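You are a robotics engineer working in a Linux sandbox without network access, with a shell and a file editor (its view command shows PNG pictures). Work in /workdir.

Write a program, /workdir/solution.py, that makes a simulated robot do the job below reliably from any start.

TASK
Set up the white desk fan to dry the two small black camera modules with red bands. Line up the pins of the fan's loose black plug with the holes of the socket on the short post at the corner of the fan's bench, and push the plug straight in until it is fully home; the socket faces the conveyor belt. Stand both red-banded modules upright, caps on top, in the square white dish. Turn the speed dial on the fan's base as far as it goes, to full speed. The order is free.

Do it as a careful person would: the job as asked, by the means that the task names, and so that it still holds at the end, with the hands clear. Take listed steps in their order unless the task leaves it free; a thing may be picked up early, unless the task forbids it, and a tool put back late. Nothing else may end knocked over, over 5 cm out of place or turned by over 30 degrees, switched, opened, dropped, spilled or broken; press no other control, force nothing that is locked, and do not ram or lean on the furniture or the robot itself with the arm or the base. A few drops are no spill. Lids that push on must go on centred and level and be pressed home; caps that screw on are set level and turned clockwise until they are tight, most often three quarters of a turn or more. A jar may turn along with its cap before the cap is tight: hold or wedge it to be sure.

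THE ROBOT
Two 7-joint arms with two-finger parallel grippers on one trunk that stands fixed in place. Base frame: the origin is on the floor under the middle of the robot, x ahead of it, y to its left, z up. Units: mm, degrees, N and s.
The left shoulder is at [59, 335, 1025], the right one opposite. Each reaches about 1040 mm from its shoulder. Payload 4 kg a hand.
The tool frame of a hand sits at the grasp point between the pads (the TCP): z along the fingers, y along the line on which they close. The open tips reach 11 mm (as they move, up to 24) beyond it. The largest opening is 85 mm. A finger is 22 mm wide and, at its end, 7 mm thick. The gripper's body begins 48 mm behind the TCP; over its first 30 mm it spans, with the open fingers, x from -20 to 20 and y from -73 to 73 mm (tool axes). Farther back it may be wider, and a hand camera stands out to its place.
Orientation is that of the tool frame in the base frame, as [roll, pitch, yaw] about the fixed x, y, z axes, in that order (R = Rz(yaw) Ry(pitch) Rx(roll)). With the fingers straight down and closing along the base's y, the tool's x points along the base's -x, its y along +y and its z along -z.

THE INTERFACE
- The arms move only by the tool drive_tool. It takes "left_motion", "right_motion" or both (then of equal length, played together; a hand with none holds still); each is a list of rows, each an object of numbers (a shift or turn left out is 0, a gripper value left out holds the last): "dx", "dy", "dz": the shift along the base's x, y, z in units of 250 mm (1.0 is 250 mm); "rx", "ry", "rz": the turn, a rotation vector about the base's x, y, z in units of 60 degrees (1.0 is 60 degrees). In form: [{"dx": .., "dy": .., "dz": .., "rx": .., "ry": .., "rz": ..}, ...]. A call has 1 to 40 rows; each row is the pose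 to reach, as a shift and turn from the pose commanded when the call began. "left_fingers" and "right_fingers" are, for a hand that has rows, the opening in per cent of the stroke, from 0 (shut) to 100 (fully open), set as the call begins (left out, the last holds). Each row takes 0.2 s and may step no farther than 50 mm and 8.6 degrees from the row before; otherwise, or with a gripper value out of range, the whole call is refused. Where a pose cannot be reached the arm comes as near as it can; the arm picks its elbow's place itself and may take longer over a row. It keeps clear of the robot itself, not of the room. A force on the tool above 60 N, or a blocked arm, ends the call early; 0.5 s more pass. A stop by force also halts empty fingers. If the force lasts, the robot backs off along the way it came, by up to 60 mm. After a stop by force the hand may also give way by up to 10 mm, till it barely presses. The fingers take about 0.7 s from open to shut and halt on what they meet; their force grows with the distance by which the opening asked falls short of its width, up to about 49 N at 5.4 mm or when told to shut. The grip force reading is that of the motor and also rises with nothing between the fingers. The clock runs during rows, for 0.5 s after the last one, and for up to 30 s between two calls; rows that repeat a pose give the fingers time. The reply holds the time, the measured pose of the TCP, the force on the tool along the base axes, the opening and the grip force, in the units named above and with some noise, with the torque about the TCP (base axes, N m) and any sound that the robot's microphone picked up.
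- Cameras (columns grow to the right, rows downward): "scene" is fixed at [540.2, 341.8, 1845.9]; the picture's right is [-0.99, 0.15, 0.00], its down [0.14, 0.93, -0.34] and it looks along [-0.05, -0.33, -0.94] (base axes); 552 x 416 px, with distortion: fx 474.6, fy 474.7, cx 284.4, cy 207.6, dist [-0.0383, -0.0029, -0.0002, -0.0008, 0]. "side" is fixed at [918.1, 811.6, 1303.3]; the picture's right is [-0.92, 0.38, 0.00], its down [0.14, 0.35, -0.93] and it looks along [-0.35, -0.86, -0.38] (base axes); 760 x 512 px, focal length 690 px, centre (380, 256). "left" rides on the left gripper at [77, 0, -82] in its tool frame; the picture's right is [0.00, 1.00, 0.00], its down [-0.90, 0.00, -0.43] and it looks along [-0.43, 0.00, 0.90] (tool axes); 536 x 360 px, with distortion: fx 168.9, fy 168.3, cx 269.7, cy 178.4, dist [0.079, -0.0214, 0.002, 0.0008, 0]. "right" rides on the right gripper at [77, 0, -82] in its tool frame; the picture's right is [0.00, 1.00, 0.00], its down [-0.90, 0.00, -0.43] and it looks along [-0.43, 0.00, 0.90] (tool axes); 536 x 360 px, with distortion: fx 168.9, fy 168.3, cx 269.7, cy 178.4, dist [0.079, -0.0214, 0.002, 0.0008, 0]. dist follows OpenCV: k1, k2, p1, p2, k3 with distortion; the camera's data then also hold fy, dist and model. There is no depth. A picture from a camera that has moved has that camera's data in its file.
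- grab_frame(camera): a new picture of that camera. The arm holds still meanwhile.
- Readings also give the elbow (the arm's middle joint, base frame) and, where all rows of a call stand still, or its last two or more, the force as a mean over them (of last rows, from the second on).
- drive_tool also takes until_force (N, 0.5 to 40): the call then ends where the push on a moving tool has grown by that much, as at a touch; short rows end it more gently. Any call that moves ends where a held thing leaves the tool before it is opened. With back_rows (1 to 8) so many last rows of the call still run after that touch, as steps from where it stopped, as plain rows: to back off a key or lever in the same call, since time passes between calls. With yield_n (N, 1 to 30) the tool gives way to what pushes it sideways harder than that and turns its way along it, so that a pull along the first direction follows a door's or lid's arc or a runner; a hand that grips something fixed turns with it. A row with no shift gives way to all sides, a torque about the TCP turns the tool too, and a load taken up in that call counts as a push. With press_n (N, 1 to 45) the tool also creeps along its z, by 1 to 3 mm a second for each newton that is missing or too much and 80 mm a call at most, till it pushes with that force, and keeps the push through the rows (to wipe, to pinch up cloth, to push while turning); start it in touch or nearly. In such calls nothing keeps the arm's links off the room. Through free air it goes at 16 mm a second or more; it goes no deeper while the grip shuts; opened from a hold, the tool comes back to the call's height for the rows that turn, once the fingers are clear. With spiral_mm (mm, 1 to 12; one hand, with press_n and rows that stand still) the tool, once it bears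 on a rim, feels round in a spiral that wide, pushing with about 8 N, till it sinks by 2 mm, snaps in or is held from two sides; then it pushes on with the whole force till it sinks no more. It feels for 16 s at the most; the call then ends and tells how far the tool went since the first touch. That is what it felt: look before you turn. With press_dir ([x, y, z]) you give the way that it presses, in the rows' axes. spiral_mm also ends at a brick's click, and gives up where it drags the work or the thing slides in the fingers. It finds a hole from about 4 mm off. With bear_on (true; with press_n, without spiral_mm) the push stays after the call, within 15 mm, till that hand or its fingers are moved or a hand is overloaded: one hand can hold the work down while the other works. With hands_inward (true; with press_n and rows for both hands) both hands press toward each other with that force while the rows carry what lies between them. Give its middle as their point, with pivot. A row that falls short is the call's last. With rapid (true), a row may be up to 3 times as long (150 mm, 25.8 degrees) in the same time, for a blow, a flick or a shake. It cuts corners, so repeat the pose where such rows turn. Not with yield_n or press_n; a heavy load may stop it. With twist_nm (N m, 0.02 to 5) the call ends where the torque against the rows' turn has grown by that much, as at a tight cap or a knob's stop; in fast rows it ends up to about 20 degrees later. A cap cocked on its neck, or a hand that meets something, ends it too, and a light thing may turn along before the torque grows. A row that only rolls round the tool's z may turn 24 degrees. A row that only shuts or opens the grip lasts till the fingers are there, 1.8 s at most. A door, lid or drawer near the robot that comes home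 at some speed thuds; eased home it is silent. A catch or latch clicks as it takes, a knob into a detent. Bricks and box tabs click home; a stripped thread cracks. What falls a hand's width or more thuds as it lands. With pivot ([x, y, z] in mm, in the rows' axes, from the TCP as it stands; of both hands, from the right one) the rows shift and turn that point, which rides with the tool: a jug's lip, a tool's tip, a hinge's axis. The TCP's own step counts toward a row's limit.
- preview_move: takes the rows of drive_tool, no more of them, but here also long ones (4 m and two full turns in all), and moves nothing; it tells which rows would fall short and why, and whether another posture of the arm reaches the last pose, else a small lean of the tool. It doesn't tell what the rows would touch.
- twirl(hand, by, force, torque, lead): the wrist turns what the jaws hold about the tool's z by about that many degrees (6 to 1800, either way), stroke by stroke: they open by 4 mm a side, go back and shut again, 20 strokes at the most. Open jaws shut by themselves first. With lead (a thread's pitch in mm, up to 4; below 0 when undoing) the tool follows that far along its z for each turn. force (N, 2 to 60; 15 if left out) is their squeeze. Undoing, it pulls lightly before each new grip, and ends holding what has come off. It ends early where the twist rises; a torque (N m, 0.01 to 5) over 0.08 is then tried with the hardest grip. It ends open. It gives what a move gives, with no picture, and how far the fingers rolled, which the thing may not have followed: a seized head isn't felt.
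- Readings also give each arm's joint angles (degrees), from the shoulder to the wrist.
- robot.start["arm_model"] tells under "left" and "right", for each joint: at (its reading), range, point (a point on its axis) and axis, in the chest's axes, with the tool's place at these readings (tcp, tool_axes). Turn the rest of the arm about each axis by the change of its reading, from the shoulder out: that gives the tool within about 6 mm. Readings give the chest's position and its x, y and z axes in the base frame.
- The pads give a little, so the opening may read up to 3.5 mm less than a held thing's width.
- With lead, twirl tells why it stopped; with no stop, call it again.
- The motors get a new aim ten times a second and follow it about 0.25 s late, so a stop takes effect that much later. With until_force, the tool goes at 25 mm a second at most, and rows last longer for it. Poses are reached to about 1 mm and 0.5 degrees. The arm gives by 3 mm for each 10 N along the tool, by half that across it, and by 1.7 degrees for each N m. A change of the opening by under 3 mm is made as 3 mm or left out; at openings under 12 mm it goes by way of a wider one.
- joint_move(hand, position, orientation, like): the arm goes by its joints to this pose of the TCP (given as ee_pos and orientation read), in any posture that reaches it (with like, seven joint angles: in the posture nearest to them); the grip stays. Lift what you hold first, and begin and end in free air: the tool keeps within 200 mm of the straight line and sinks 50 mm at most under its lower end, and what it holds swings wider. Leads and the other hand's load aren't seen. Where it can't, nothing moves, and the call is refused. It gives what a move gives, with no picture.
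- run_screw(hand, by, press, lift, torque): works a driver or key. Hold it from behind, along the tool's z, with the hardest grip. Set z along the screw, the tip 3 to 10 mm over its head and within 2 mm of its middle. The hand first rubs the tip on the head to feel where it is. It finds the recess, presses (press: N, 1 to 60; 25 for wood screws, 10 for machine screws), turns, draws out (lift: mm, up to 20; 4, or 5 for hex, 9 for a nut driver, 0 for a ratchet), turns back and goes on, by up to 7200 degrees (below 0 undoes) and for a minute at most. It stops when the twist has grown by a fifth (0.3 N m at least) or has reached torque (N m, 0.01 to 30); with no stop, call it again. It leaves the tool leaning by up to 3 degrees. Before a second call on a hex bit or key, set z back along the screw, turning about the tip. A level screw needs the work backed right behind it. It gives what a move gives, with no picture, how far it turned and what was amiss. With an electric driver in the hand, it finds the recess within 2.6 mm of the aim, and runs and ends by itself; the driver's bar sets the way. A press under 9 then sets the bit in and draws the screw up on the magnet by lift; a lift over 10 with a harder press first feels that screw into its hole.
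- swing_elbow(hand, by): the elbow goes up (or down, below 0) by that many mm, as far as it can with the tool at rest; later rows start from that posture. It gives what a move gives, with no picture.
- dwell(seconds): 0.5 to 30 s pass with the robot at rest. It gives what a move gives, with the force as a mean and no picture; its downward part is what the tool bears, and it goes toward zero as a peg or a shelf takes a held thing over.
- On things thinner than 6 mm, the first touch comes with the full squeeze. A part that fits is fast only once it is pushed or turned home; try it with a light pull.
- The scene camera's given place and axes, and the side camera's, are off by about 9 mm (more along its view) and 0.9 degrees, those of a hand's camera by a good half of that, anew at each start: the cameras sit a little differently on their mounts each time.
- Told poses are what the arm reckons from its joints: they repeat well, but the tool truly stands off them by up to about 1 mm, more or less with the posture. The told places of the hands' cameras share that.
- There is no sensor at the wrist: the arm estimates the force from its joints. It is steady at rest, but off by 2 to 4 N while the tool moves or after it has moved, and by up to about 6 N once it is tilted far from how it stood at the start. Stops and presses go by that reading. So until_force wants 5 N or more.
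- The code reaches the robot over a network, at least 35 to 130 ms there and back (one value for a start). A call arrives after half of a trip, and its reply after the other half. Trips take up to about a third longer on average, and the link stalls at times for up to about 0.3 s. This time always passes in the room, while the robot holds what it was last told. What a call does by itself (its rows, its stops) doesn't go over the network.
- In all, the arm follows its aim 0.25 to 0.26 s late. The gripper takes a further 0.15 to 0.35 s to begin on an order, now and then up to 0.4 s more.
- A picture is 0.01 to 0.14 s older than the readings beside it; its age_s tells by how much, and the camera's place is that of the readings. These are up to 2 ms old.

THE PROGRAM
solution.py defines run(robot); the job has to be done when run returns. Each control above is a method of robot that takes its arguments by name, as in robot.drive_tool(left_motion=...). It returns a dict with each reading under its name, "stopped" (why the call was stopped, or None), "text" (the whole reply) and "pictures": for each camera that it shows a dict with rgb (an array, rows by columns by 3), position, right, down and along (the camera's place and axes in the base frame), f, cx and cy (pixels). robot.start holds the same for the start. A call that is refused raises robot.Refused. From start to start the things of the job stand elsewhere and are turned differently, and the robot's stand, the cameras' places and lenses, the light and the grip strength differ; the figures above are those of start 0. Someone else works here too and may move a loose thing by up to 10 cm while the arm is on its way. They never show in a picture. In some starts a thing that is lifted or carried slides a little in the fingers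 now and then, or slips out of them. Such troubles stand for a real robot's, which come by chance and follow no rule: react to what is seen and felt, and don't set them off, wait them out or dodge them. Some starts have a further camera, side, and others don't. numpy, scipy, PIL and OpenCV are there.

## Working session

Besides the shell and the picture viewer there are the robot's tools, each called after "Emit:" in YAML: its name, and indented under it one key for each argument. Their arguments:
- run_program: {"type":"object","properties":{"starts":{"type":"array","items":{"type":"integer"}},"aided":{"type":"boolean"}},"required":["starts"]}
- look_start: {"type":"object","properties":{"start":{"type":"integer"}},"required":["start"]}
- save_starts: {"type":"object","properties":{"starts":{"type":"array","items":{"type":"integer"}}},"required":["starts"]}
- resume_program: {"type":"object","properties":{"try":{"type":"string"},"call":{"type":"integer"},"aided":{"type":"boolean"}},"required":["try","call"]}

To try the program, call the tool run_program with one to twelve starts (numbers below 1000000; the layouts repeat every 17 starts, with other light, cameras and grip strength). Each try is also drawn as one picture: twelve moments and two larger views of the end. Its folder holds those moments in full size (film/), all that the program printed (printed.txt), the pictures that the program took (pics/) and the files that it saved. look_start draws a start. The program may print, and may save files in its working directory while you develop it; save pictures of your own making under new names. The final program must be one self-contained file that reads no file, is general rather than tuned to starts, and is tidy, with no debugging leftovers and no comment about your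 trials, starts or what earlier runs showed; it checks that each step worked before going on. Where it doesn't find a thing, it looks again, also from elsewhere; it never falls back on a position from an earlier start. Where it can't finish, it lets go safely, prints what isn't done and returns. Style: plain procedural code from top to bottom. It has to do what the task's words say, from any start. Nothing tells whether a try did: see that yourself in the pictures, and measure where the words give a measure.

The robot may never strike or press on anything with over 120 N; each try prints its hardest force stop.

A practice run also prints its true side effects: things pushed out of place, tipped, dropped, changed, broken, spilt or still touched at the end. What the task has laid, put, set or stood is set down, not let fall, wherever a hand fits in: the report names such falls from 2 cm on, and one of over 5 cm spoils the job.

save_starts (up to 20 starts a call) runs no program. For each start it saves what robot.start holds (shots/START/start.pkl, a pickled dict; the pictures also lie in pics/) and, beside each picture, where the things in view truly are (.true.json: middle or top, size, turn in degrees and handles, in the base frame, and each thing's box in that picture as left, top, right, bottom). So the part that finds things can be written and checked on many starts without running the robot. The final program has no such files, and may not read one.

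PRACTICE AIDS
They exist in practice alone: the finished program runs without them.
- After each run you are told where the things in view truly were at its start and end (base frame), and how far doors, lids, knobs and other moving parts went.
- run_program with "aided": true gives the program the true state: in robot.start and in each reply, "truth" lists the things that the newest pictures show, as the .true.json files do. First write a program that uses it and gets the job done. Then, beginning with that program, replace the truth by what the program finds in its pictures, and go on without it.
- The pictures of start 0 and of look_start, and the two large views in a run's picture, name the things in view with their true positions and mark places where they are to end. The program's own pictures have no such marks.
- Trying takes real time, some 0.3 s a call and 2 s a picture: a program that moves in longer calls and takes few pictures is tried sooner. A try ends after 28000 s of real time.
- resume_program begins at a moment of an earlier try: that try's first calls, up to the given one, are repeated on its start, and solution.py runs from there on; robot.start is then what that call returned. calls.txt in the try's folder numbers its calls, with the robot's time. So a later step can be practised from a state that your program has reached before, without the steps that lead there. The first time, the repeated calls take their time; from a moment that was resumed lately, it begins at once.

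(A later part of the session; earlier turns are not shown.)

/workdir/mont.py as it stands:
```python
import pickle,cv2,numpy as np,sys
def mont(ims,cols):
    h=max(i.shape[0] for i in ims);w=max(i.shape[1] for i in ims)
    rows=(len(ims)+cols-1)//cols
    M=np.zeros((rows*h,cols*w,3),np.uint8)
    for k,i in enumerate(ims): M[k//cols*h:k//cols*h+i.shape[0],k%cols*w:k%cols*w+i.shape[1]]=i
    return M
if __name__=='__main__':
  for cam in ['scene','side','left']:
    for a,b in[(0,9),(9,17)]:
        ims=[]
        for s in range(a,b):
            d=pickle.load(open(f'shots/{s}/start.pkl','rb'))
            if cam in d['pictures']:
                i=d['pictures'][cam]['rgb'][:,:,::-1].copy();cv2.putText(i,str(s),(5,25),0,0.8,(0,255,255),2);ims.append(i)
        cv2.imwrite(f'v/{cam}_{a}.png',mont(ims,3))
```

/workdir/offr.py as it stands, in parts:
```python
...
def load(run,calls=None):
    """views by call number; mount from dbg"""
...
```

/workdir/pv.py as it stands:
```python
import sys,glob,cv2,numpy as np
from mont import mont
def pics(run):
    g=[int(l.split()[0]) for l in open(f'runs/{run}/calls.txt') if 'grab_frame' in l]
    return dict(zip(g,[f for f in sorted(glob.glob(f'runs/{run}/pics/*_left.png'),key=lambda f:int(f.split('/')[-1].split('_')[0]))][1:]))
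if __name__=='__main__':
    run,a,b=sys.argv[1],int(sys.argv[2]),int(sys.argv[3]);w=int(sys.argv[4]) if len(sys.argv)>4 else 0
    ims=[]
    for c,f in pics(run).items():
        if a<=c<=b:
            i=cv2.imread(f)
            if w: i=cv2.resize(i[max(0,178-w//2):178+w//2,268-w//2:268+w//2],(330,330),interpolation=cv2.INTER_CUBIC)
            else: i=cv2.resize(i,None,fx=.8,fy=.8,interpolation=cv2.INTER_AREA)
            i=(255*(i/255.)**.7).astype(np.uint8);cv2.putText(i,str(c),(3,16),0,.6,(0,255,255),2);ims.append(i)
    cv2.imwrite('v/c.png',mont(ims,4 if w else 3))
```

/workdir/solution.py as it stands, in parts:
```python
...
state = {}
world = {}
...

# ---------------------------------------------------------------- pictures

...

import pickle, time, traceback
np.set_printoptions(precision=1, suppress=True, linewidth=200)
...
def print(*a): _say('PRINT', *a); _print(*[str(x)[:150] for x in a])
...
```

View /workdir/v/c.png

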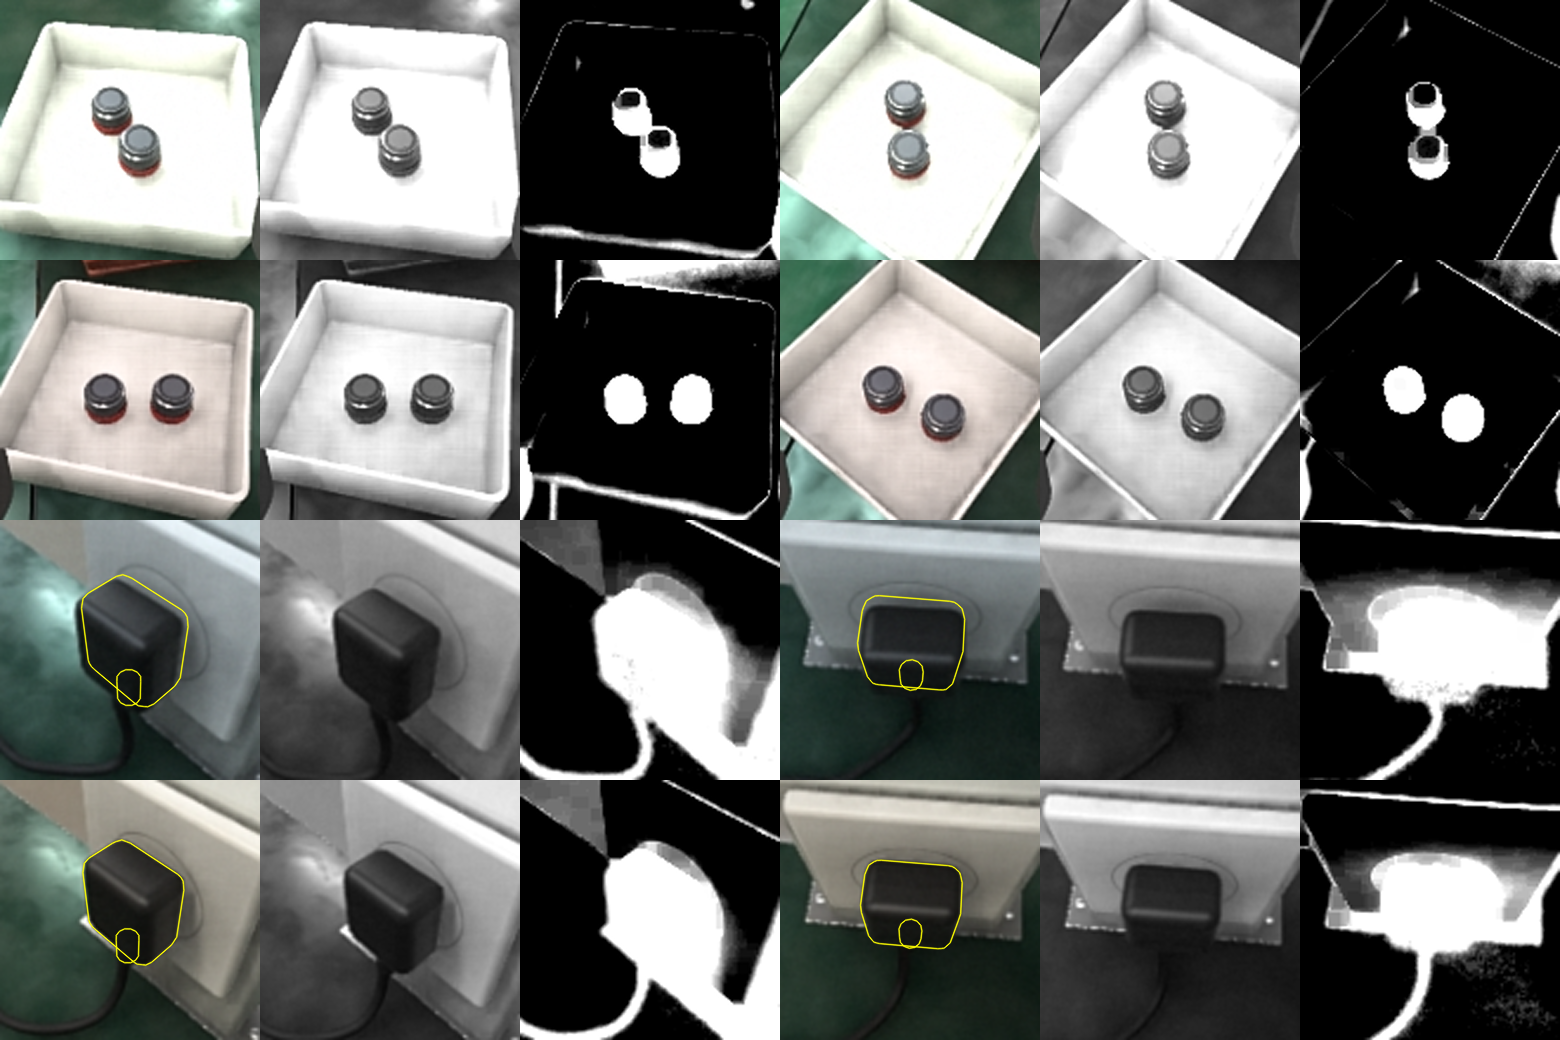

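```bash
cd /workdir && cat > replay.py <<'EOF'
"""replay(run, upto, code=None): run a program on the logged replies; returns its globals at that call."""
import pickle,cv2,sys,os,base64,zlib,numpy as np
from pv import pics
class Stop(BaseException):pass
def replay(run,upto,code=None):
    st,L=pickle.load(open(f'/workdir/runs/{run}/log.pkl','rb'));P=pics(run)
    for c,p in st['pictures'].items(): p['rgb']=cv2.imread(f'runs/{run}/pics/000_{c}.png')[...,::-1].copy()
    src=open(code or f'runs/{run}/solution.py').read().split('import pickle, time, traceback')[0]
    G={};exec(compile(src,'sol','exec'),G)
    class R:
        start=st;i=0;n=0
        class Refused(Exception):pass
        def __getattr__(s,name):
            def f(**k):
                if s.i>=upto: raise Stop
                n,k0,o=L[s.i];s.i+=1;assert n==name,(s.i,n,name)
                if isinstance(o,str): raise s.Refused(o)
                s.n+=1
                if n=='grab_frame':
                    g=sum(1 for x in L[:s.i] if x[0]=='grab_frame');o['pictures']['left']['rgb']=cv2.imread(list(P.values())[g-1])[...,::-1].copy()
                return o
            return f
    r=R()
    try:G['run'](r)
    except Stop:
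        tb=sys.exc_info()[2];G['_locals']={}
        while tb: G['_locals'][tb.tb_frame.f_code.co_name]=dict(tb.tb_frame.f_locals);tb=tb.tb_next
    return G
if __name__=='__main__':
    run,upto=sys.argv[1],int(sys.argv[2]);G=replay(run,upto)
    S={k:v for k,v in G['state'].items() if k not in('robot','hands','reading','dbg')}
    X={k:v for f in G['_locals'].values() for k,v in f.items() if k in('grip','way','plug','module','modules','others','goal')}
    blob=base64.b64encode(zlib.compress(pickle.dumps((S,G['world'],X)))).decode()
    open(f'snap_{run}_{upto}.py','w').write(f'''

def restore(robot):
    import pickle,zlib,base64
    S,W,X=pickle.loads(zlib.decompress(base64.b64decode("{blob}")))
    state.update(S,robot=robot,reading=robot.start,hands={{}});world.update(W);return X
''');print(len(blob),list(X))
EOF
python replay.py 015_start8 128 & python replay.py 015_start12 296; wait; sed -n 127,130p runs/015_start8/calls.txt; sed -n 295,298p runs/015_start12/calls.txt; grep -c REFUSED runs/015_*/dbg.txt
```

```text
312060 ['plug', 'grip', 'way', 'goal']
plug_in: the plug cannot be brought to the socket
318796 ['plug', 'grip', 'way', 'goal']
127 274.5 s drive_tool
128 275.5 s drive_tool
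129 293.3 s drive_tool
130 296.9 s drive_tool
295 666.6 s drive_tool
296 667.6 s drive_tool
297 677.2 s drive_tool
298 680.8 s drive_tool
runs/015_start10/dbg.txt:1
runs/015_start12/dbg.txt:0
runs/015_start13/dbg.txt:0
runs/015_start3/dbg.txt:0
runs/015_start4/dbg.txt:0
runs/015_start5/dbg.txt:0
runs/015_start6/dbg.txt:0
runs/015_start7/dbg.txt:0
runs/015_start8/dbg.txt:0
runs/015_start9/dbg.txt:0
```

```bash
cd /workdir && ls && wc -l src/*.py && cat build.sh && cat src/a_head.py src/b_arm.py
```

```text
build.sh
crops.py
dbg.py
e_cap.py
e_data.py
e_dial1.py
e_dish.py
e_slip.py
ed.py
exp.py
fake.py
geo0.py
lib0.py
m1.py
m10.py
m11.py
m12.py
m13.py
m14.py
m15.py
m16.py
m2.py
m3.py
m4.py
m5.py
m6.py
m7.py
m8.py
m9.py
mont.py
off.py
offp.py
offr.py
offv.py
old_x_exp.py
p1.py
p2.py
p3.py
p4.py
p5.py
pics
pv.py
q1.py
q2.py
q3.py
replay.py
runs
shots
snap_015_start12_296.py
snap_015_start8_128.py
solution.py
src
start0
summ.py
t1.py
t10.py
t11.py
t12.py
t2.py
t3.py
t4.py
t5.py
t6.py
t7.py
t8.py
t9.py
v
vis0.py
vis1.py
vlog.py
zoom.py
  121 src/a_head.py
  309 src/b_arm.py
  179 src/c_vision.py
   38 src/d_views.py
  132 src/e_find.py
  126 src/f_small.py
  129 src/g_look.py
  148 src/h_hand.py
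  131 src/i_modules.py
  132 src/j_plug.py
   51 src/k_dial.py
   41 src/z_run.py
 1537 total
cd /workdir; cat src/[a-k]_*.py src/z_run.py "$@" | python -c "
import sys,re
s=sys.stdin.read()
s=re.sub(r'\n+# -{20,}', lambda m:'\n\n\n'+m.group(0).lstrip('\n'), s)
open('solution.py','w').write(s)"
"""Stand two red-banded modules in the dish, plug the desk fan in, and turn it to full speed.

The left arm does the work and its hand camera does the looking. Lengths are in mm, angles in degrees.
"""
import itertools

import cv2
import numpy as np
from scipy.ndimage import map_coordinates
from scipy.optimize import least_squares
from scipy.spatial import cKDTree
from scipy.spatial.transform import Rotation

UP = np.array([0.0, 0.0, 1.0])
STROKE = 85.0
UPPER_ARM, FOREARM, WRIST_TO_TCP = 420.8, 314.4, 309.5
WRIST_REACH = 730.0
CAMERA_TILT = 25.5

BENCH_HEIGHT = 760.0
HOLE_HEIGHT = 85.0
PIN_SPACING = 19.0
PIN_LENGTH = 19.0
CORD_REACH = 345.0
PLUG_HALF = np.array([18.0, 20.0, 12.0])
MODULE_RADIUS = 12.5
MODULE_HEIGHT = 22.0
DISH_OUTER, DISH_INNER, DISH_HEIGHT, DISH_FLOOR = 64.5, 58.5, 40.0, 3.0
BASE_RADIUS = 104.0
DIAL_OFFSET = 64.5
KNOB_RADIUS, KNOB_FOOT, KNOB_TOP, BLADE_TOP = 15.5, 36.0, 52.5, 62.0
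DIAL_TRAVEL = 120.0
LOOSE_HEIGHT, POST_HEIGHT = 48.0, 145.0

CELL = 3.0
PLAN = np.meshgrid(np.arange(200, 1200, CELL), np.arange(-450, 500, CELL))

# Sets of views over the bench: the spot looked at, then the view's azimuth, elevation and distance.
SIDE_VIEWS = [((620, 200), -95, 58, 360), ((520, 260), -70, 52, 380), ((740, 260), -110, 55, 380)]
SURVEYS = [[((500, 180), -35, 76, 340), ((620, 260), -55, 68, 340), ((620, 200), -95, 58, 360)],
           [((540, 170), -120, 62, 330), ((440, 330), -45, 75, 330), ((740, 100), -35, 62, 300)],
           [((680, 120), -80, 55, 320), ((580, 330), -10, 78, 330), ((420, 200), -85, 78, 330)]]

# Ways to stand a module in the dish, the best first: the height of the fingers over the module's foot,
# the height from which it is let go where the hand does not fit in, and the clearance wanted.
PLACINGS = [(6, 0, 13), (8, 0, 9), (14, 0, 7), (15, 0, 4.5), (15, 6, 5), (15, 12, 5), (16, 16, 4)]

state = {}
world = {}


class Trouble(Exception):
    """A step did not work out."""


# ---------------------------------------------------------------- geometry

def unit(vector):
    return np.asarray(vector, float) / np.linalg.norm(vector)


def turn(degrees):
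    """Rotation matrix of a rotation vector."""
    return cv2.Rodrigues(np.radians(np.asarray(degrees, float)))[0]


def turn_between(before, after):
    return Rotation.from_matrix(after @ before.T).as_rotvec(degrees=True)


def heading(azimuth):
    return np.array([np.cos(np.radians(azimuth)), np.sin(np.radians(azimuth)), 0.0])


def azimuth_of(vector):
    return np.degrees(np.arctan2(vector[1], vector[0]))


def wrap(angle, period=360.0):
    return (angle + period / 2) % period - period / 2


def on_bench(place, height=0.0):
    return np.array([place[0], place[1], world["bench"] + height])


def tool_axes(azimuth, pitch, roll=0.0):
    """The fingers point along the azimuth, down by the pitch; without roll the camera is on top."""
    ahead = heading(azimuth)
    cos, sin = np.cos(np.radians(pitch)), np.sin(np.radians(pitch))
    x, z = ahead * sin + UP * cos, ahead * cos - UP * sin
    return np.column_stack([x, np.cross(z, x), z]) @ turn([0, 0, roll])


def circle(radius, height, count=20):
    angles = np.arange(count) * 2 * np.pi / count
    return np.column_stack([radius * np.cos(angles), radius * np.sin(angles), np.full(count, float(height))])


def box_skin(x, y, z, spacing):
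    """Points on the faces of a box given by its three ranges."""
    ticks = [np.linspace(a, b, int(np.ceil(abs(b - a) / spacing)) + 1) for a, b in (x, y, z)]
    points = np.stack(np.meshgrid(*ticks), -1).reshape(-1, 3)
    return points[np.any([np.isin(points[:, i], ticks[i][[0, -1]]) for i in range(3)], axis=0)]


def between(start, goal, step, angle_step):
    """Poses along the straight way from one pose to another, without the first."""
    shift, spin = goal[0] - start[0], turn_between(start[1], goal[1])
    count = int(max(1, np.ceil(np.linalg.norm(shift) / step), np.ceil(np.linalg.norm(spin) / angle_step)))
    return [(start[0] + shift * k / count, turn(spin * k / count) @ start[1]) for k in range(1, count + 1)]


def shifted(pose, shift):
    return pose[0] + shift, pose[1]


def backed(pose, distance):
    return pose[0] - distance * pose[1][:, 2], pose[1]


# ---------------------------------------------------------------- the arm's joints

def arm_frames(joints):
    """The tool's pose, and a point on each joint and its axis."""
    model = state["model"]
    rotation, shift = state["chest_axes"], state["chest"]
    points, axes = np.zeros((7, 3)), np.zeros((7, 3))
    for i in range(7):
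        points[i], axes[i] = rotation @ model["point"][i] + shift, rotation @ model["axis"][i]
        rotation = rotation @ turn(model["axis"][i] * (joints[i] - model["at"][i]))
        shift = points[i] - rotation @ model["point"][i]
    return (rotation @ model["tcp"] + shift, rotation @ model["tool_axes"].T), points, axes


def solve_joints(pose, joints):
    """The joint angles that reach the pose with the least change, or None."""
    for _ in range(40):
        (position, axes), points, joint_axes = arm_frames(joints)
        error = np.r_[pose[0] - position, 5 * turn_between(axes, pose[1])]
        if np.linalg.norm(error) < 0.4:
            return joints
        jacobian = np.vstack([np.radians(np.cross(joint_axes, position - points).T), 5 * joint_axes.T])
        change = jacobian.T @ np.linalg.solve(jacobian @ jacobian.T + 0.005 * np.eye(6), error)
        joints = joints + change * min(1.0, 25 / np.abs(change).max())
    return None


def joint_room(joints):
    limits = state["model"]["range"]
    return np.minimum(joints - limits[:, 0], limits[:, 1] - joints).min()


def within_reach(pose):
    return 290 < np.linalg.norm(backed(pose, WRIST_TO_TCP)[0] - state["shoulder"]) < WRIST_REACH


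def postures(pose, swings=(20, 45, -5, 70, 90)):
    """Joint angles that reach the pose, with the elbow swung outward from the top by each angle."""
    if not within_reach(pose):
        return
    line = backed(pose, WRIST_TO_TCP)[0] - state["shoulder"]
    span, along = np.linalg.norm(line), unit(line)
    rise = np.arccos((UPPER_ARM ** 2 + span ** 2 - FOREARM ** 2) / (2 * UPPER_ARM * span))
    for swing in swings:
        upper = np.cos(rise) * along + np.sin(rise) * turn(-swing * along) @ unit(UP - along[2] * along)
        fore = unit(line - UPPER_ARM * upper)
        bend, inward = np.degrees(np.arccos(upper @ fore)), unit(fore - upper @ fore * upper)
        arm = np.column_stack([inward, np.cross(upper, inward), upper])
        shoulder = Rotation.from_matrix(arm).as_euler("ZYZ", degrees=True) * [-1, 1, 1]
        wrist = Rotation.from_matrix((arm @ turn([0, bend, 0])).T @ pose[1] * [-1, -1, 1]).as_euler("ZYZ", degrees=True)
        for flip in (wrist, wrap(wrist * [1, -1, 1] + [180, 0, 180])):
            joints = solve_joints(pose, np.r_[shoulder, bend, flip])
            if joints is not None and joint_room(joints) > 4 and all(
                    np.abs(joints - refused).max() > 10 for refused in state["refused"]):
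                yield joints


# ---------------------------------------------------------------- clearance

def finger_angle(opening):
    return np.arcsin((opening / 2 - 5.7) / 57.5)


def tip_reach(opening):
    """How far the fingertips stand out beyond the TCP."""
    return 57.5 * np.cos(finger_angle(opening)) - 33


def link_points(start, end):
    """Points on a link of a finger between two joints, each given as half width, y and z."""
    count = int(np.linalg.norm(np.subtract(start, end)) / 7) + 2
    return np.array([[side * half, y + dy, z + dz] for half, y, z in np.linspace(start, end, count)
                     for side in (-1, 0, 1) for dy, dz in ((5, 0), (-5, 0), (0, 5), (0, -5))])


def hand_points(opening):
    """Points on the gripper, its camera and the wrist, in the tool frame."""
    if opening not in state["hands"]:
        tip, pad, crank = tip_reach(opening), opening / 2, 0.58 - finger_angle(opening)
        inner, outer = np.array([13.5, pad + 7.5, tip - 44.5]), np.array([13.5, pad + 25.5, tip - 51])
        root, knee = np.array([19.5, 13.2, -77.5]), [13.5, 30.6 + 31.7 * np.cos(crank), -83.5 + 31.7 * np.sin(crank)]
        widening = np.r_[19.5, (0.75 * inner + 0.25 * root)[1:]]
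        links = [([7, pad + 8.5, tip - 23], outer), (inner, outer), (inner, widening), (widening, root), (outer, knee),
                 (knee, [13.5, 30.6, -83.5])]
        finger = np.vstack([box_skin((-11, 11), (pad, pad + 7.5), (tip - 37.5, tip), 5.5)]
                           + [link_points(*link) for link in links])
        camera = box_skin((-13, 13), (-13, 13), (-26, 0), 9) @ turn([0, -25.5, 0]).T + [77, 0, -84]
        mounts = [box_skin((38, 70), (-8, 8), (-122, -105), 17), box_skin((38, 77), (-45, 45), (-168, -130), 20),
                  box_skin((-53, -30), (-17, 17), (-118, -83), 12), box_skin((-24, 24), (-30, 30), (-80, -66), 12)]
        wrist = [circle(39, depth, 16) for depth in range(-90, -240, -24)]
        state["hands"][opening] = np.vstack([finger, finger * [1, -1, 1], camera] + mounts + wrist)
    return state["hands"][opening]


def block(centre, axes, half):
    return np.asarray(centre, float), axes, np.asarray(half, float)


def drum(centre, axes, radius, half_length):
    return np.asarray(centre, float), axes, np.array([radius, half_length])


def distance_to(solid, points):
    centre, axes, half = solid
    local = np.abs((points - centre) @ axes)
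    if len(half) == 2:
        local = np.stack([np.hypot(local[..., 0], local[..., 1]), local[..., 2]], -1)
    excess = local - half
    return np.linalg.norm(np.maximum(excess, 0), axis=-1) + np.minimum(excess.max(-1), 0)


def fan_solids():
    foot = on_bench(world["fan"])
    if "dial" not in world:
        return [drum(foot + 200 * UP, np.eye(3), 160, 200)]
    ahead = heading(world["fan_azimuth"])
    axis = np.column_stack([np.cross(UP, ahead), UP, ahead])
    hub = on_bench(world["dial"], 265)
    rings = [(-180, -70, 60), (-70, -55, 112), (-55, -40, 128), (-40, -10, 135), (-10, 0, 129), (0, 8, 122),
             (8, 16, 110), (16, 27, 90)]
    steps = [(BASE_RADIUS + 2, 13), (100, 17), (80, 22), (60, 27), (24, 200)]
    return ([drum(hub + ahead * (back + front) / 2, axis, radius, (front - back) / 2) for back, front, radius in rings]
            + [drum(foot, np.eye(3), radius, height) for radius, height in steps]
            + [drum(on_bench(world["dial"]), np.eye(3), 35, KNOB_FOOT)])


def dish_solids():
    if "dish" not in world:
        return []
    dish = world["dish"]
    solids = [block(on_bench(dish), turn(dish[2] * UP), [DISH_OUTER, DISH_OUTER, DISH_FLOOR])]
    for side in dish[2] + np.array([0, 90, 180, 270]):
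        middle = on_bench(dish) + heading(side) * (DISH_OUTER + DISH_INNER) / 2
        solids.append(block(middle, turn(side * UP), [(DISH_OUTER - DISH_INNER) / 2, DISH_OUTER, DISH_HEIGHT]))
    return solids


def obstacles(floor):
    """The fan, the socket's post, the robot's mast, and the bench raised by the given floor."""
    solids = [block(on_bench([0, 0], floor - 500), np.eye(3), [3000, 3000, 500]),
              drum(state["chest"] - [25, 0, 0], np.eye(3), 55, 900)]
    if "fan" in world:
        solids += fan_solids()
    if "socket" in world:
        holes, axes = world["socket"]
        solids += [block(holes + axes @ [0, -15, -24], axes, [48, 70, 14]), block(holes - 6 * axes[:, 2], axes, [42, 42, 6])]
    return solids


def travel_obstacles():
    """Travel and views stay above all that is loose, since that may have been moved."""
    return obstacles(LOOSE_HEIGHT if "socket" in world else POST_HEIGHT)


def module_solids(modules):
    return [drum(middle, axes, MODULE_RADIUS + 0.5, MODULE_HEIGHT / 2) for middle, axes in modules]


def gap(points, solids, radii=0.0):
    """The least distance between the points and the solids, counted up to 60."""
    least = 60.0
    middle = points.mean(0)
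    extent = np.linalg.norm(points - middle, axis=1).max() + np.max(radii)
    for solid in solids:
        if distance_to(solid, middle) < extent + least:
            least = min(least, (distance_to(solid, points) - radii).min())
    return least


def hand_gap(pose, opening, solids):
    return gap(hand_points(opening) @ pose[1].T + pose[0], solids)


def links_gap(joints, solids):
    _, points, axes = arm_frames(joints)
    balls = np.vstack([np.linspace(points[1], points[3], 8), np.linspace(points[3], points[5], 8)[:-1],
                       np.linspace(points[5], points[6], 5)[:2], points[5] + np.outer([-24, 24], axes[5])])
    return gap(balls, solids, np.r_[np.full(8, 70), np.linspace(65, 50, 7), np.full(4, 46)])


def follow(joints, poses, solids, least_gap=10, least_room=3):
    """The joint angles at the end of straight moves through the poses; None where the arm would not get through."""
    start = arm_frames(joints)[0]
    for goal in poses:
        for pose in between(start, goal, 30, 10):
            joints = solve_joints(pose, joints)
            if joints is None or joint_room(joints) < least_room or links_gap(joints, solids) < least_gap:
                return None
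        start = goal
    return joints


def way_gap(poses, opening, solids):
    return min(hand_gap(pose, opening, solids) for start, goal in zip(poses, poses[1:])
               for pose in [start] + between(start, goal, 12, 8))


def posture_for(poses, solids, least_gap=10):
    """A posture at the first pose from which the arm gets through the others, near the present one."""
    now = joint_angles()
    choices = sorted(postures(poses[0]), key=lambda joints: np.abs(joints - now).max() + 2 * abs(joints[2] + 25)
                     - 3 * min(joint_room(joints), 25))
    for room, joints in itertools.product((12, 4), choices):
        if links_gap(joints, solids) >= least_gap and follow(joints, poses[1:], solids, least_gap, room) is not None:
            return joints
    return None


# ---------------------------------------------------------------- moving

def tool_pose(hand="left"):
    reading = state["reading"]
    return (np.array(reading[hand + "_ee_pos"], float),
            Rotation.from_euler("xyz", reading[hand + "_orientation"], degrees=True).as_matrix())


def joint_angles():
    return np.array(state["reading"]["left_joint angles"], float)


def opening_now():
    return state["reading"]["left_width"]


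def force_now():
    return np.array(state["reading"]["left_wrist_force"], float)


def command(control, **arguments):
    state["reading"] = getattr(state["robot"], control)(**arguments)
    return state["reading"]


def drive(poses, opening=None, step=25.0, rest=0, hand="left", loaded=False, **options):
    """Go straight through the poses and rest for some rows. Gives the reason of a stop, or None.

    Rows count from the last aim. The measured pose stands for it, except while the hand is loaded.
    """
    aim = state["aim"] if loaded else tool_pose(hand)
    way = [pose for start, goal in zip([aim] + poses, poses) for pose in between(start, goal, step, 6.0)]
    way += [([aim] + poses)[-1]] * rest
    if opening is not None:
        options[hand + "_fingers"] = float(np.clip(100 * opening / STROKE, 0, 100))
    for first in range(0, len(way), 40):
        rows = [dict(zip(("dx", "dy", "dz", "rx", "ry", "rz"),
                         np.r_[(pose[0] - aim[0]) / 250, turn_between(aim[1], pose[1]) / 60].tolist()))
                for pose in way[first:first + 40]]
        stop = command("drive_tool", **{hand + "_motion": rows}, **options)["stopped"]
        aim = state["aim"] = tool_pose(hand) if stop else way[first:first + 40][-1]
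        if stop:
            return stop
    return None


def set_fingers(opening):
    row = dict.fromkeys(("dx", "dy", "dz", "rx", "ry", "rz"), 0.0)
    command("drive_tool", left_motion=[row] * 5, left_fingers=float(np.clip(100 * opening / STROKE, 0, 100)))


def heard(sound):
    return any("heard" in line and sound in line for line in state["reading"]["text"].splitlines())


def sweep_gap(start, goal, solids):
    """The clearance of hand and links while the joints go evenly from one posture to another."""
    count = int(np.abs(goal - start).max() / 4) + 2
    return min(min(hand_gap(arm_frames(joints)[0], STROKE, solids), links_gap(joints, solids))
               for joints in np.linspace(start, goal, count))


def route_to(goal):
    """Postures that take the empty hand to the goal, directly or farther from the work; None if all are blocked."""
    solids, start = travel_obstacles(), joint_angles()
    needed = min(25, sweep_gap(start, start, solids) - 2, sweep_gap(goal, goal, solids) - 2)
    shifts = [(-20, 25, 60), (-50, 70, 120), (-60, 170, 80), (-100, 160, 220), (-120, 280, 160), (-150, 200, 330)]
    for parts, shift in itertools.product(([], [0.5], [0, 1], [0, 0.5, 1]), shifts):
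        stations = [start + part * (goal - start) for part in parts]
        route = [solve_joints(shifted(arm_frames(joints)[0], shift), joints) for joints in stations] + [goal]
        if all(joints is not None and joint_room(joints) > 1 for joints in route) and all(
                sweep_gap(a, b, solids) >= needed for a, b in zip([start] + route, route)):
            return route
    return None


def route_for(way, opening, solids, margin):
    """A route to a posture from which the hand gets through the poses with the margin all round, or None."""
    if not all(map(within_reach, way)) or way_gap(way, opening, solids) < margin:
        return None
    joints = posture_for(way, solids)
    return None if joints is None else route_to(joints)


def go(route):
    """Go evenly by the joints, in pieces short enough to keep the tool near a straight line; tells whether it got there."""
    for goal in route:
        start = joint_angles()
        pieces = int(np.abs((goal - start) * [1.5, 1.5, 1.2, 1.2, 1, 1, 0.4]).max() / 70) + 1
        for joints in np.linspace(start, goal, pieces + 1)[1:]:
            position, axes = arm_frames(joints)[0]
            angles = Rotation.from_matrix(axes).as_euler("xyz", degrees=True)
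            try:
                reply = command("joint_move", hand="left", position=position.tolist(), orientation=angles.tolist(),
                                like=joints.tolist())
            except state["robot"].Refused:
                state["refused"].append(route[-1])
                return False
            if reply["stopped"]:
                raise Trouble("the arm was stopped on its way")
    return True
```

```bash
cd /workdir && cat src/j_plug.py src/h_hand.py
```

```text
# ---------------------------------------------------------------- plugging in

def plug_grip(lean, roll):
    """Across the plug's width, from its back, leaning away from the cord; the fingers stay short of its face."""
    axes = turn([-lean, 0, 0]) @ np.array([[0, 1, 0], [1, 0, 0], [0, 0, -1.0]]) @ turn([0, 0, roll])
    tip = np.array([0, -3, 3.5 - PLUG_HALF[2] + 11 * abs(np.sin(np.radians(lean)))])
    return tip - axes[:, 2] * tip_reach(2 * PLUG_HALF[0]), axes


def plug_home(short=0.0):
    holes, axes = world["socket"]
    return holes + (PLUG_HALF[2] + short) * axes[:, 2], axes


def cord_outlet():
    """About where the cord leaves the fan's base: on the side toward the socket's front."""
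    sides = [on_bench(world["fan"]) + BASE_RADIUS * heading(world["fan_azimuth"] + side) for side in (90, -90)]
    return min(sides, key=lambda side: np.linalg.norm(side - world["socket"][0]))


def yaw_to_socket(plug):
    """The turn about the vertical that faces the plug toward the socket without putting a loop in its cord."""
    now, then = [azimuth_of(place - cord_outlet()) for place in (plug[0], world["socket"][0])]
    return wrap(azimuth_of(-world["socket"][1][:, 2]) - then) + wrap(then - now) - wrap(azimuth_of(plug[1][:, 1]) - now)


def turning_spot(distance):
    """A place in front of the socket where the cord is slack."""
    return on_bench(plug_home(distance)[0] + 0.15 * (cord_outlet() - plug_home()[0]), 70)


def plan_plugging(plug):
    """The plug is turned round where its cord is slack, hanging under the hand, and then tipped toward the socket."""
    yaw, solids = yaw_to_socket(plug), obstacles(0) + dish_solids()
    spot = turning_spot(105)
    for lean, roll in itertools.product((22, 35, 48, 10), (180, 0) if yaw > 100 else (0, 180)):
        hanging = plug_home()[1] @ turn([lean - 90, 0, 0])
        poses = [plug, (on_bench(plug[0], 62), plug[1])] + [(spot, turn(-yaw * UP) @ hanging)] * int(abs(yaw) > 100)
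        poses += swing(poses[-1], (spot, hanging), yaw) + [plug_home(PIN_LENGTH + 25), plug_home(PIN_LENGTH + 6)]
        grip = plug_grip(lean, roll)
        way = [held_at(grip, pose) for pose in poses]
        if way_gap([hover(way[0]), way[0]], 49, solids) >= 6:
            route = route_for([hover(way[0])] + way, 36, solids, 8)
            if route is not None:
                return route, grip, way
    return None


def relay_plug(plug):
    yaw, noseward = yaw_to_socket(plug), azimuth_of(plug[1][:, 1])
    turns = [(noseward + end, 0, yaw - np.clip(yaw, -left, left)) for left in (20, 70, 130, 190) for end in (180, 0)]
    return relay("plug", plug_parts(), plug, 36, turns, free_places(turning_spot(140)), obstacles(-3) + dish_solids())


def push_in(grip):
    """Feel for the holes, then push on; tells whether the plug went in."""
    goal, outward = held_at(grip, plug_home())[0], world["socket"][1][:, 2]
    world["pushed"] = True
    drive([], rest=3, press_n=42, press_dir=(-outward).tolist(), spiral_mm=7)
    if not heard("snap") and (tool_pose()[0] - goal) @ outward < PIN_LENGTH - 5:
        drive([], rest=15, press_n=45, press_dir=(-outward).tolist())
    state['dbg']=(tool_pose()[0] - goal) @ world["socket"][1]
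    return heard("snap") or (tool_pose()[0] - goal) @ outward < 6


def offer_plug():
    plug = locate_plug()
    for _ in range(4):
        plan = plan_plugging(plug)
        if plan is not None:
            break
        plug = look_at_plug(relay_plug(plug))
        if plug is None:
            raise Trouble("the plug is not where it was put")
    else:
        raise Trouble("the plug cannot be brought to the socket")
    route, grip, way = plan
    pick_up("plug", plug_parts(), plug, route, way[0], 2 * PLUG_HALF[0], 49)
    carry(way[1:], step=15)
    if not push_in(grip):
        raise Trouble("the pins did not go into the holes")
    let_go()
    drive([backed(tool_pose(), 45)], step=10)
    back_off()


def plug_depth():
    """How far the plug is seen to stand out from home; None if it is not in the socket."""
    def shape(values):
        return placed(plug_parts()[:2], plug_home(values[0]))

    ahead = azimuth_of(-world["socket"][1][:, 2])
    views = look_round(plug_home()[0], [(ahead + 45, 50, 150), (ahead + 5, 70, 150)])
    cuts = cutouts(views, plug_home(8)[0], [36, 36, 26], ["dark"])
    if not cuts:
        raise Trouble("the socket cannot be seen")
    short = best_fit(shape, [[0], [6], [12]], cuts, [0.5], 2)
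    state['dbg']=misfit(shape(short), cuts)
    return short[0] if short[0] < PIN_LENGTH and misfit(shape(short), cuts)[0] < 0.4 else None


def press_home(short):
    """Push on the plug's back with the shut fingertips."""
    outward = world["socket"][1][:, 2]
    axes = tool_axes(azimuth_of(-outward), 22)
    touch = plug_home(short + PLUG_HALF[2])[0] - axes @ [11, 0, tip_reach(0)], axes
    way = [shifted(touch, 70 * outward + 30 * UP), shifted(touch, 12 * outward)]
    route = route_for(way + [touch], 0, obstacles(0), 5)
    if route is None or not go(route):
        raise Trouble("the arm found no way to the plug's back")
    set_fingers(0)
    drive([way[1]], step=12)
    drive([shifted(touch, -3 * outward)], step=3, until_force=8)
    drive([shifted(touch, -(short + 13) * outward)], step=1.5, rest=3)
    drive(way[::-1], step=10, loaded=True)
    set_fingers(STROKE)


def plug_in():
    if "pushed" in world and plug_depth() is None:
        del world["pushed"]
        measure_socket()
    if "pushed" not in world:
        offer_plug()
    for _ in range(3):
        short = plug_depth()
        if short is None:
            raise Trouble("the plug is not in the socket")
        if short < 1.2:
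            return
        press_home(short)
    raise Trouble("the plug is not fully home")
# ---------------------------------------------------------------- picking up and setting down

def hover(pose):
    return shifted(backed(pose, 45), 32 * UP)


def held_at(grip, thing):
    """The tool's pose for a grip that is given in the thing's own frame."""
    return thing[0] + thing[1] @ grip[0], thing[1] @ grip[1]


def clutter_gap(pose, opening, thing, radius):
    """How far the hand stays from the cord and whatever else lies about, counted up to 12."""
    points = world["clutter"]
    ranges = np.linalg.norm(points - thing[0], axis=1)
    hand = hand_points(opening) @ pose[1].T + pose[0]
    return min(12.0, cKDTree(points[(ranges > radius) & (ranges < 200)]).query(hand[hand[:, 2] < world["bench"] + 55])[0].min())


def still_there(parts, thing, limit):
    layers = ["dark" if in_dish(thing[0]) else "thing"]
    cuts = cutouts([take_view()], thing[0], [40, 40, 20], layers, "seen" if in_dish(thing[0]) else "seen_dark")
    shape = placed([(points, values[:1]) for points, values in parts if values[0]], thing)
    state['dbg']=misfit(shape, cuts)
    return bool(cuts) and misfit(shape, cuts)[0] < limit


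def pick_up(name, parts, thing, route, grasp, width, opening):
    if not go(route):
        raise Trouble(f"the arm found no way to the {name}")
    if not still_there(parts, thing, 0.3):
        raise Trouble(f"the {name} has moved")
    if drive([grasp], opening, step=8, rest=2, until_force=10):
        raise Trouble(f"the hand met something on its way to the {name}")
    set_fingers(0)
    if abs(opening_now() - width) > 3.5:
        raise Trouble(f"the fingers did not close on the {name} as planned")
    state["held"] = {"name": name, "width": opening_now(), "opening": opening, "trail": [grasp]}


def still_held():
    if state["held"] and abs(opening_now() - state["held"]["width"]) > 4:
        state["held"] = None
    return state["held"] is not None


def carry(poses, **options):
    name = state["held"]["name"]
    for pose in poses:
        stop = drive([pose], **options)
        if not still_held():
            raise Trouble(f"the {name} slipped out of the fingers")
        if stop or np.linalg.norm(tool_pose()[0] - pose[0]) > 8:
            raise Trouble(f"the hand was stopped while carrying the {name}")
        state["held"]["trail"].append(pose)


def lower_to(pose, beyond=7.0):
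    """Go down until what is held touches; gives how far above the pose that was."""
    if tool_pose()[0][2] > pose[0][2] + 22:
        drive([shifted(pose, 16 * UP)], step=10, until_force=9)
    for force in (5, 9):
        drive([shifted(pose, -beyond * UP)], step=3, until_force=force)
        height = tool_pose()[0][2] - pose[0][2]
        if height < 2.5:
            break
    return height


def let_go():
    set_fingers(state["held"]["opening"] if state["held"] else opening_now() + 10)
    state["held"] = None


def back_off():
    """Take the empty hand up or back, whichever way is freer, and open it."""
    solids, here = obstacles(-50), tool_pose()
    if hand_gap(here, STROKE, travel_obstacles()) < 5:
        goals = [shifted(here, 65 * UP), shifted(backed(here, 45), 50 * UP), shifted(backed(here, 90), 30 * UP)]
        goals.sort(key=lambda goal: -min(6, way_gap([here, goal], round(opening_now()), solids)))
        drive([goals[0]], step=15)
    set_fingers(STROKE)


def put_back():
    """After a mishap: set what is still held down where it came from, and get the hand clear."""
    if still_held():
        trail = state["held"]["trail"]
        for pose in trail[:0:-1]:
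            if still_held():
                drive([pose], step=15)
        if still_held():
            lower_to(trail[0])
    if opening_now() < STROKE - 10:
        let_go()
    back_off()


def swing(start, goal, yaw):
    """Poses from one to the other that turn by the yaw about the vertical on the way."""
    count = int(abs(yaw) / 60) + 1
    rest = turn_between(start[1], turn(-yaw * UP) @ goal[1])
    return [(start[0] + (goal[0] - start[0]) * part, turn(yaw * part * UP) @ turn(rest * part) @ start[1])
            for part in np.arange(1, count + 1) / count]


def free_places(wanted):
    """Bare places on the bench near a wanted one."""
    return peaks(world["free"] * (200 - plan_distance(wanted)), 0, 60)[:3]


def relay_grip(parts, before, after, axes, width):
    """The deepest grip across a thing's middle that keeps the fingers off the bench, both before and after."""
    local = before.T @ axes
    tip = sum(lie[2] * (3.5 + max(lowest(placed(parts, (np.zeros(3), lie))), -13.5) + 11 * abs(lie[2] @ local[:, 0]))
              for lie in ([before] if before[2] @ after[2] > 0.5 else [before, after]))
    return tip - local[:, 2] * tip_reach(width), local


def plan_relay(parts, thing, width, turns, places, solids):
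    """Each turn gives the azimuth of the fingers, how far the thing is tipped over that way, and its yaw."""
    for (azimuth, tumble, yaw), place in itertools.product(turns, places):
        end = resting(parts, place, turn(yaw * UP) @ turn(tumble * heading(azimuth + 90)) @ thing[1])
        lifted, above = [(on_bench(pose[0], 68), pose[1]) for pose in (thing, end)]
        poses = [thing, lifted] + swing(lifted, above, yaw) + [end]
        for pitch, roll in itertools.product((45, 57, 33) if tumble else (85, 70, 55, 42, 30), (0, 180)):
            grip = relay_grip(parts, thing[1], end[1], tool_axes(azimuth, pitch, roll), width)
            way = [held_at(grip, pose) for pose in poses]
            route = route_for([hover(way[0])] + way + [hover(way[-1])], width + 13, solids, 4)
            if route is not None:
                return route, way, end
    return None


def relay(name, parts, thing, width, turns, places, solids):
    """Pick a thing up and set it down again so that it is easier to get at; gives its new place."""
    plan = plan_relay(parts, thing, width, turns, places, solids)
    if plan is None:
        raise Trouble(f"the hand cannot get at the {name}")
    route, way, end = plan
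    pick_up(name, parts, thing, route, way[0], width, width + 13)
    carry(way[1:-1], step=15)
    if lower_to(way[-1]) > 12 and still_held():
        raise Trouble(f"the {name} did not get down to the bench")
    let_go()
    drive([hover(way[-1])], step=12)
    back_off()
    return end[0]
```

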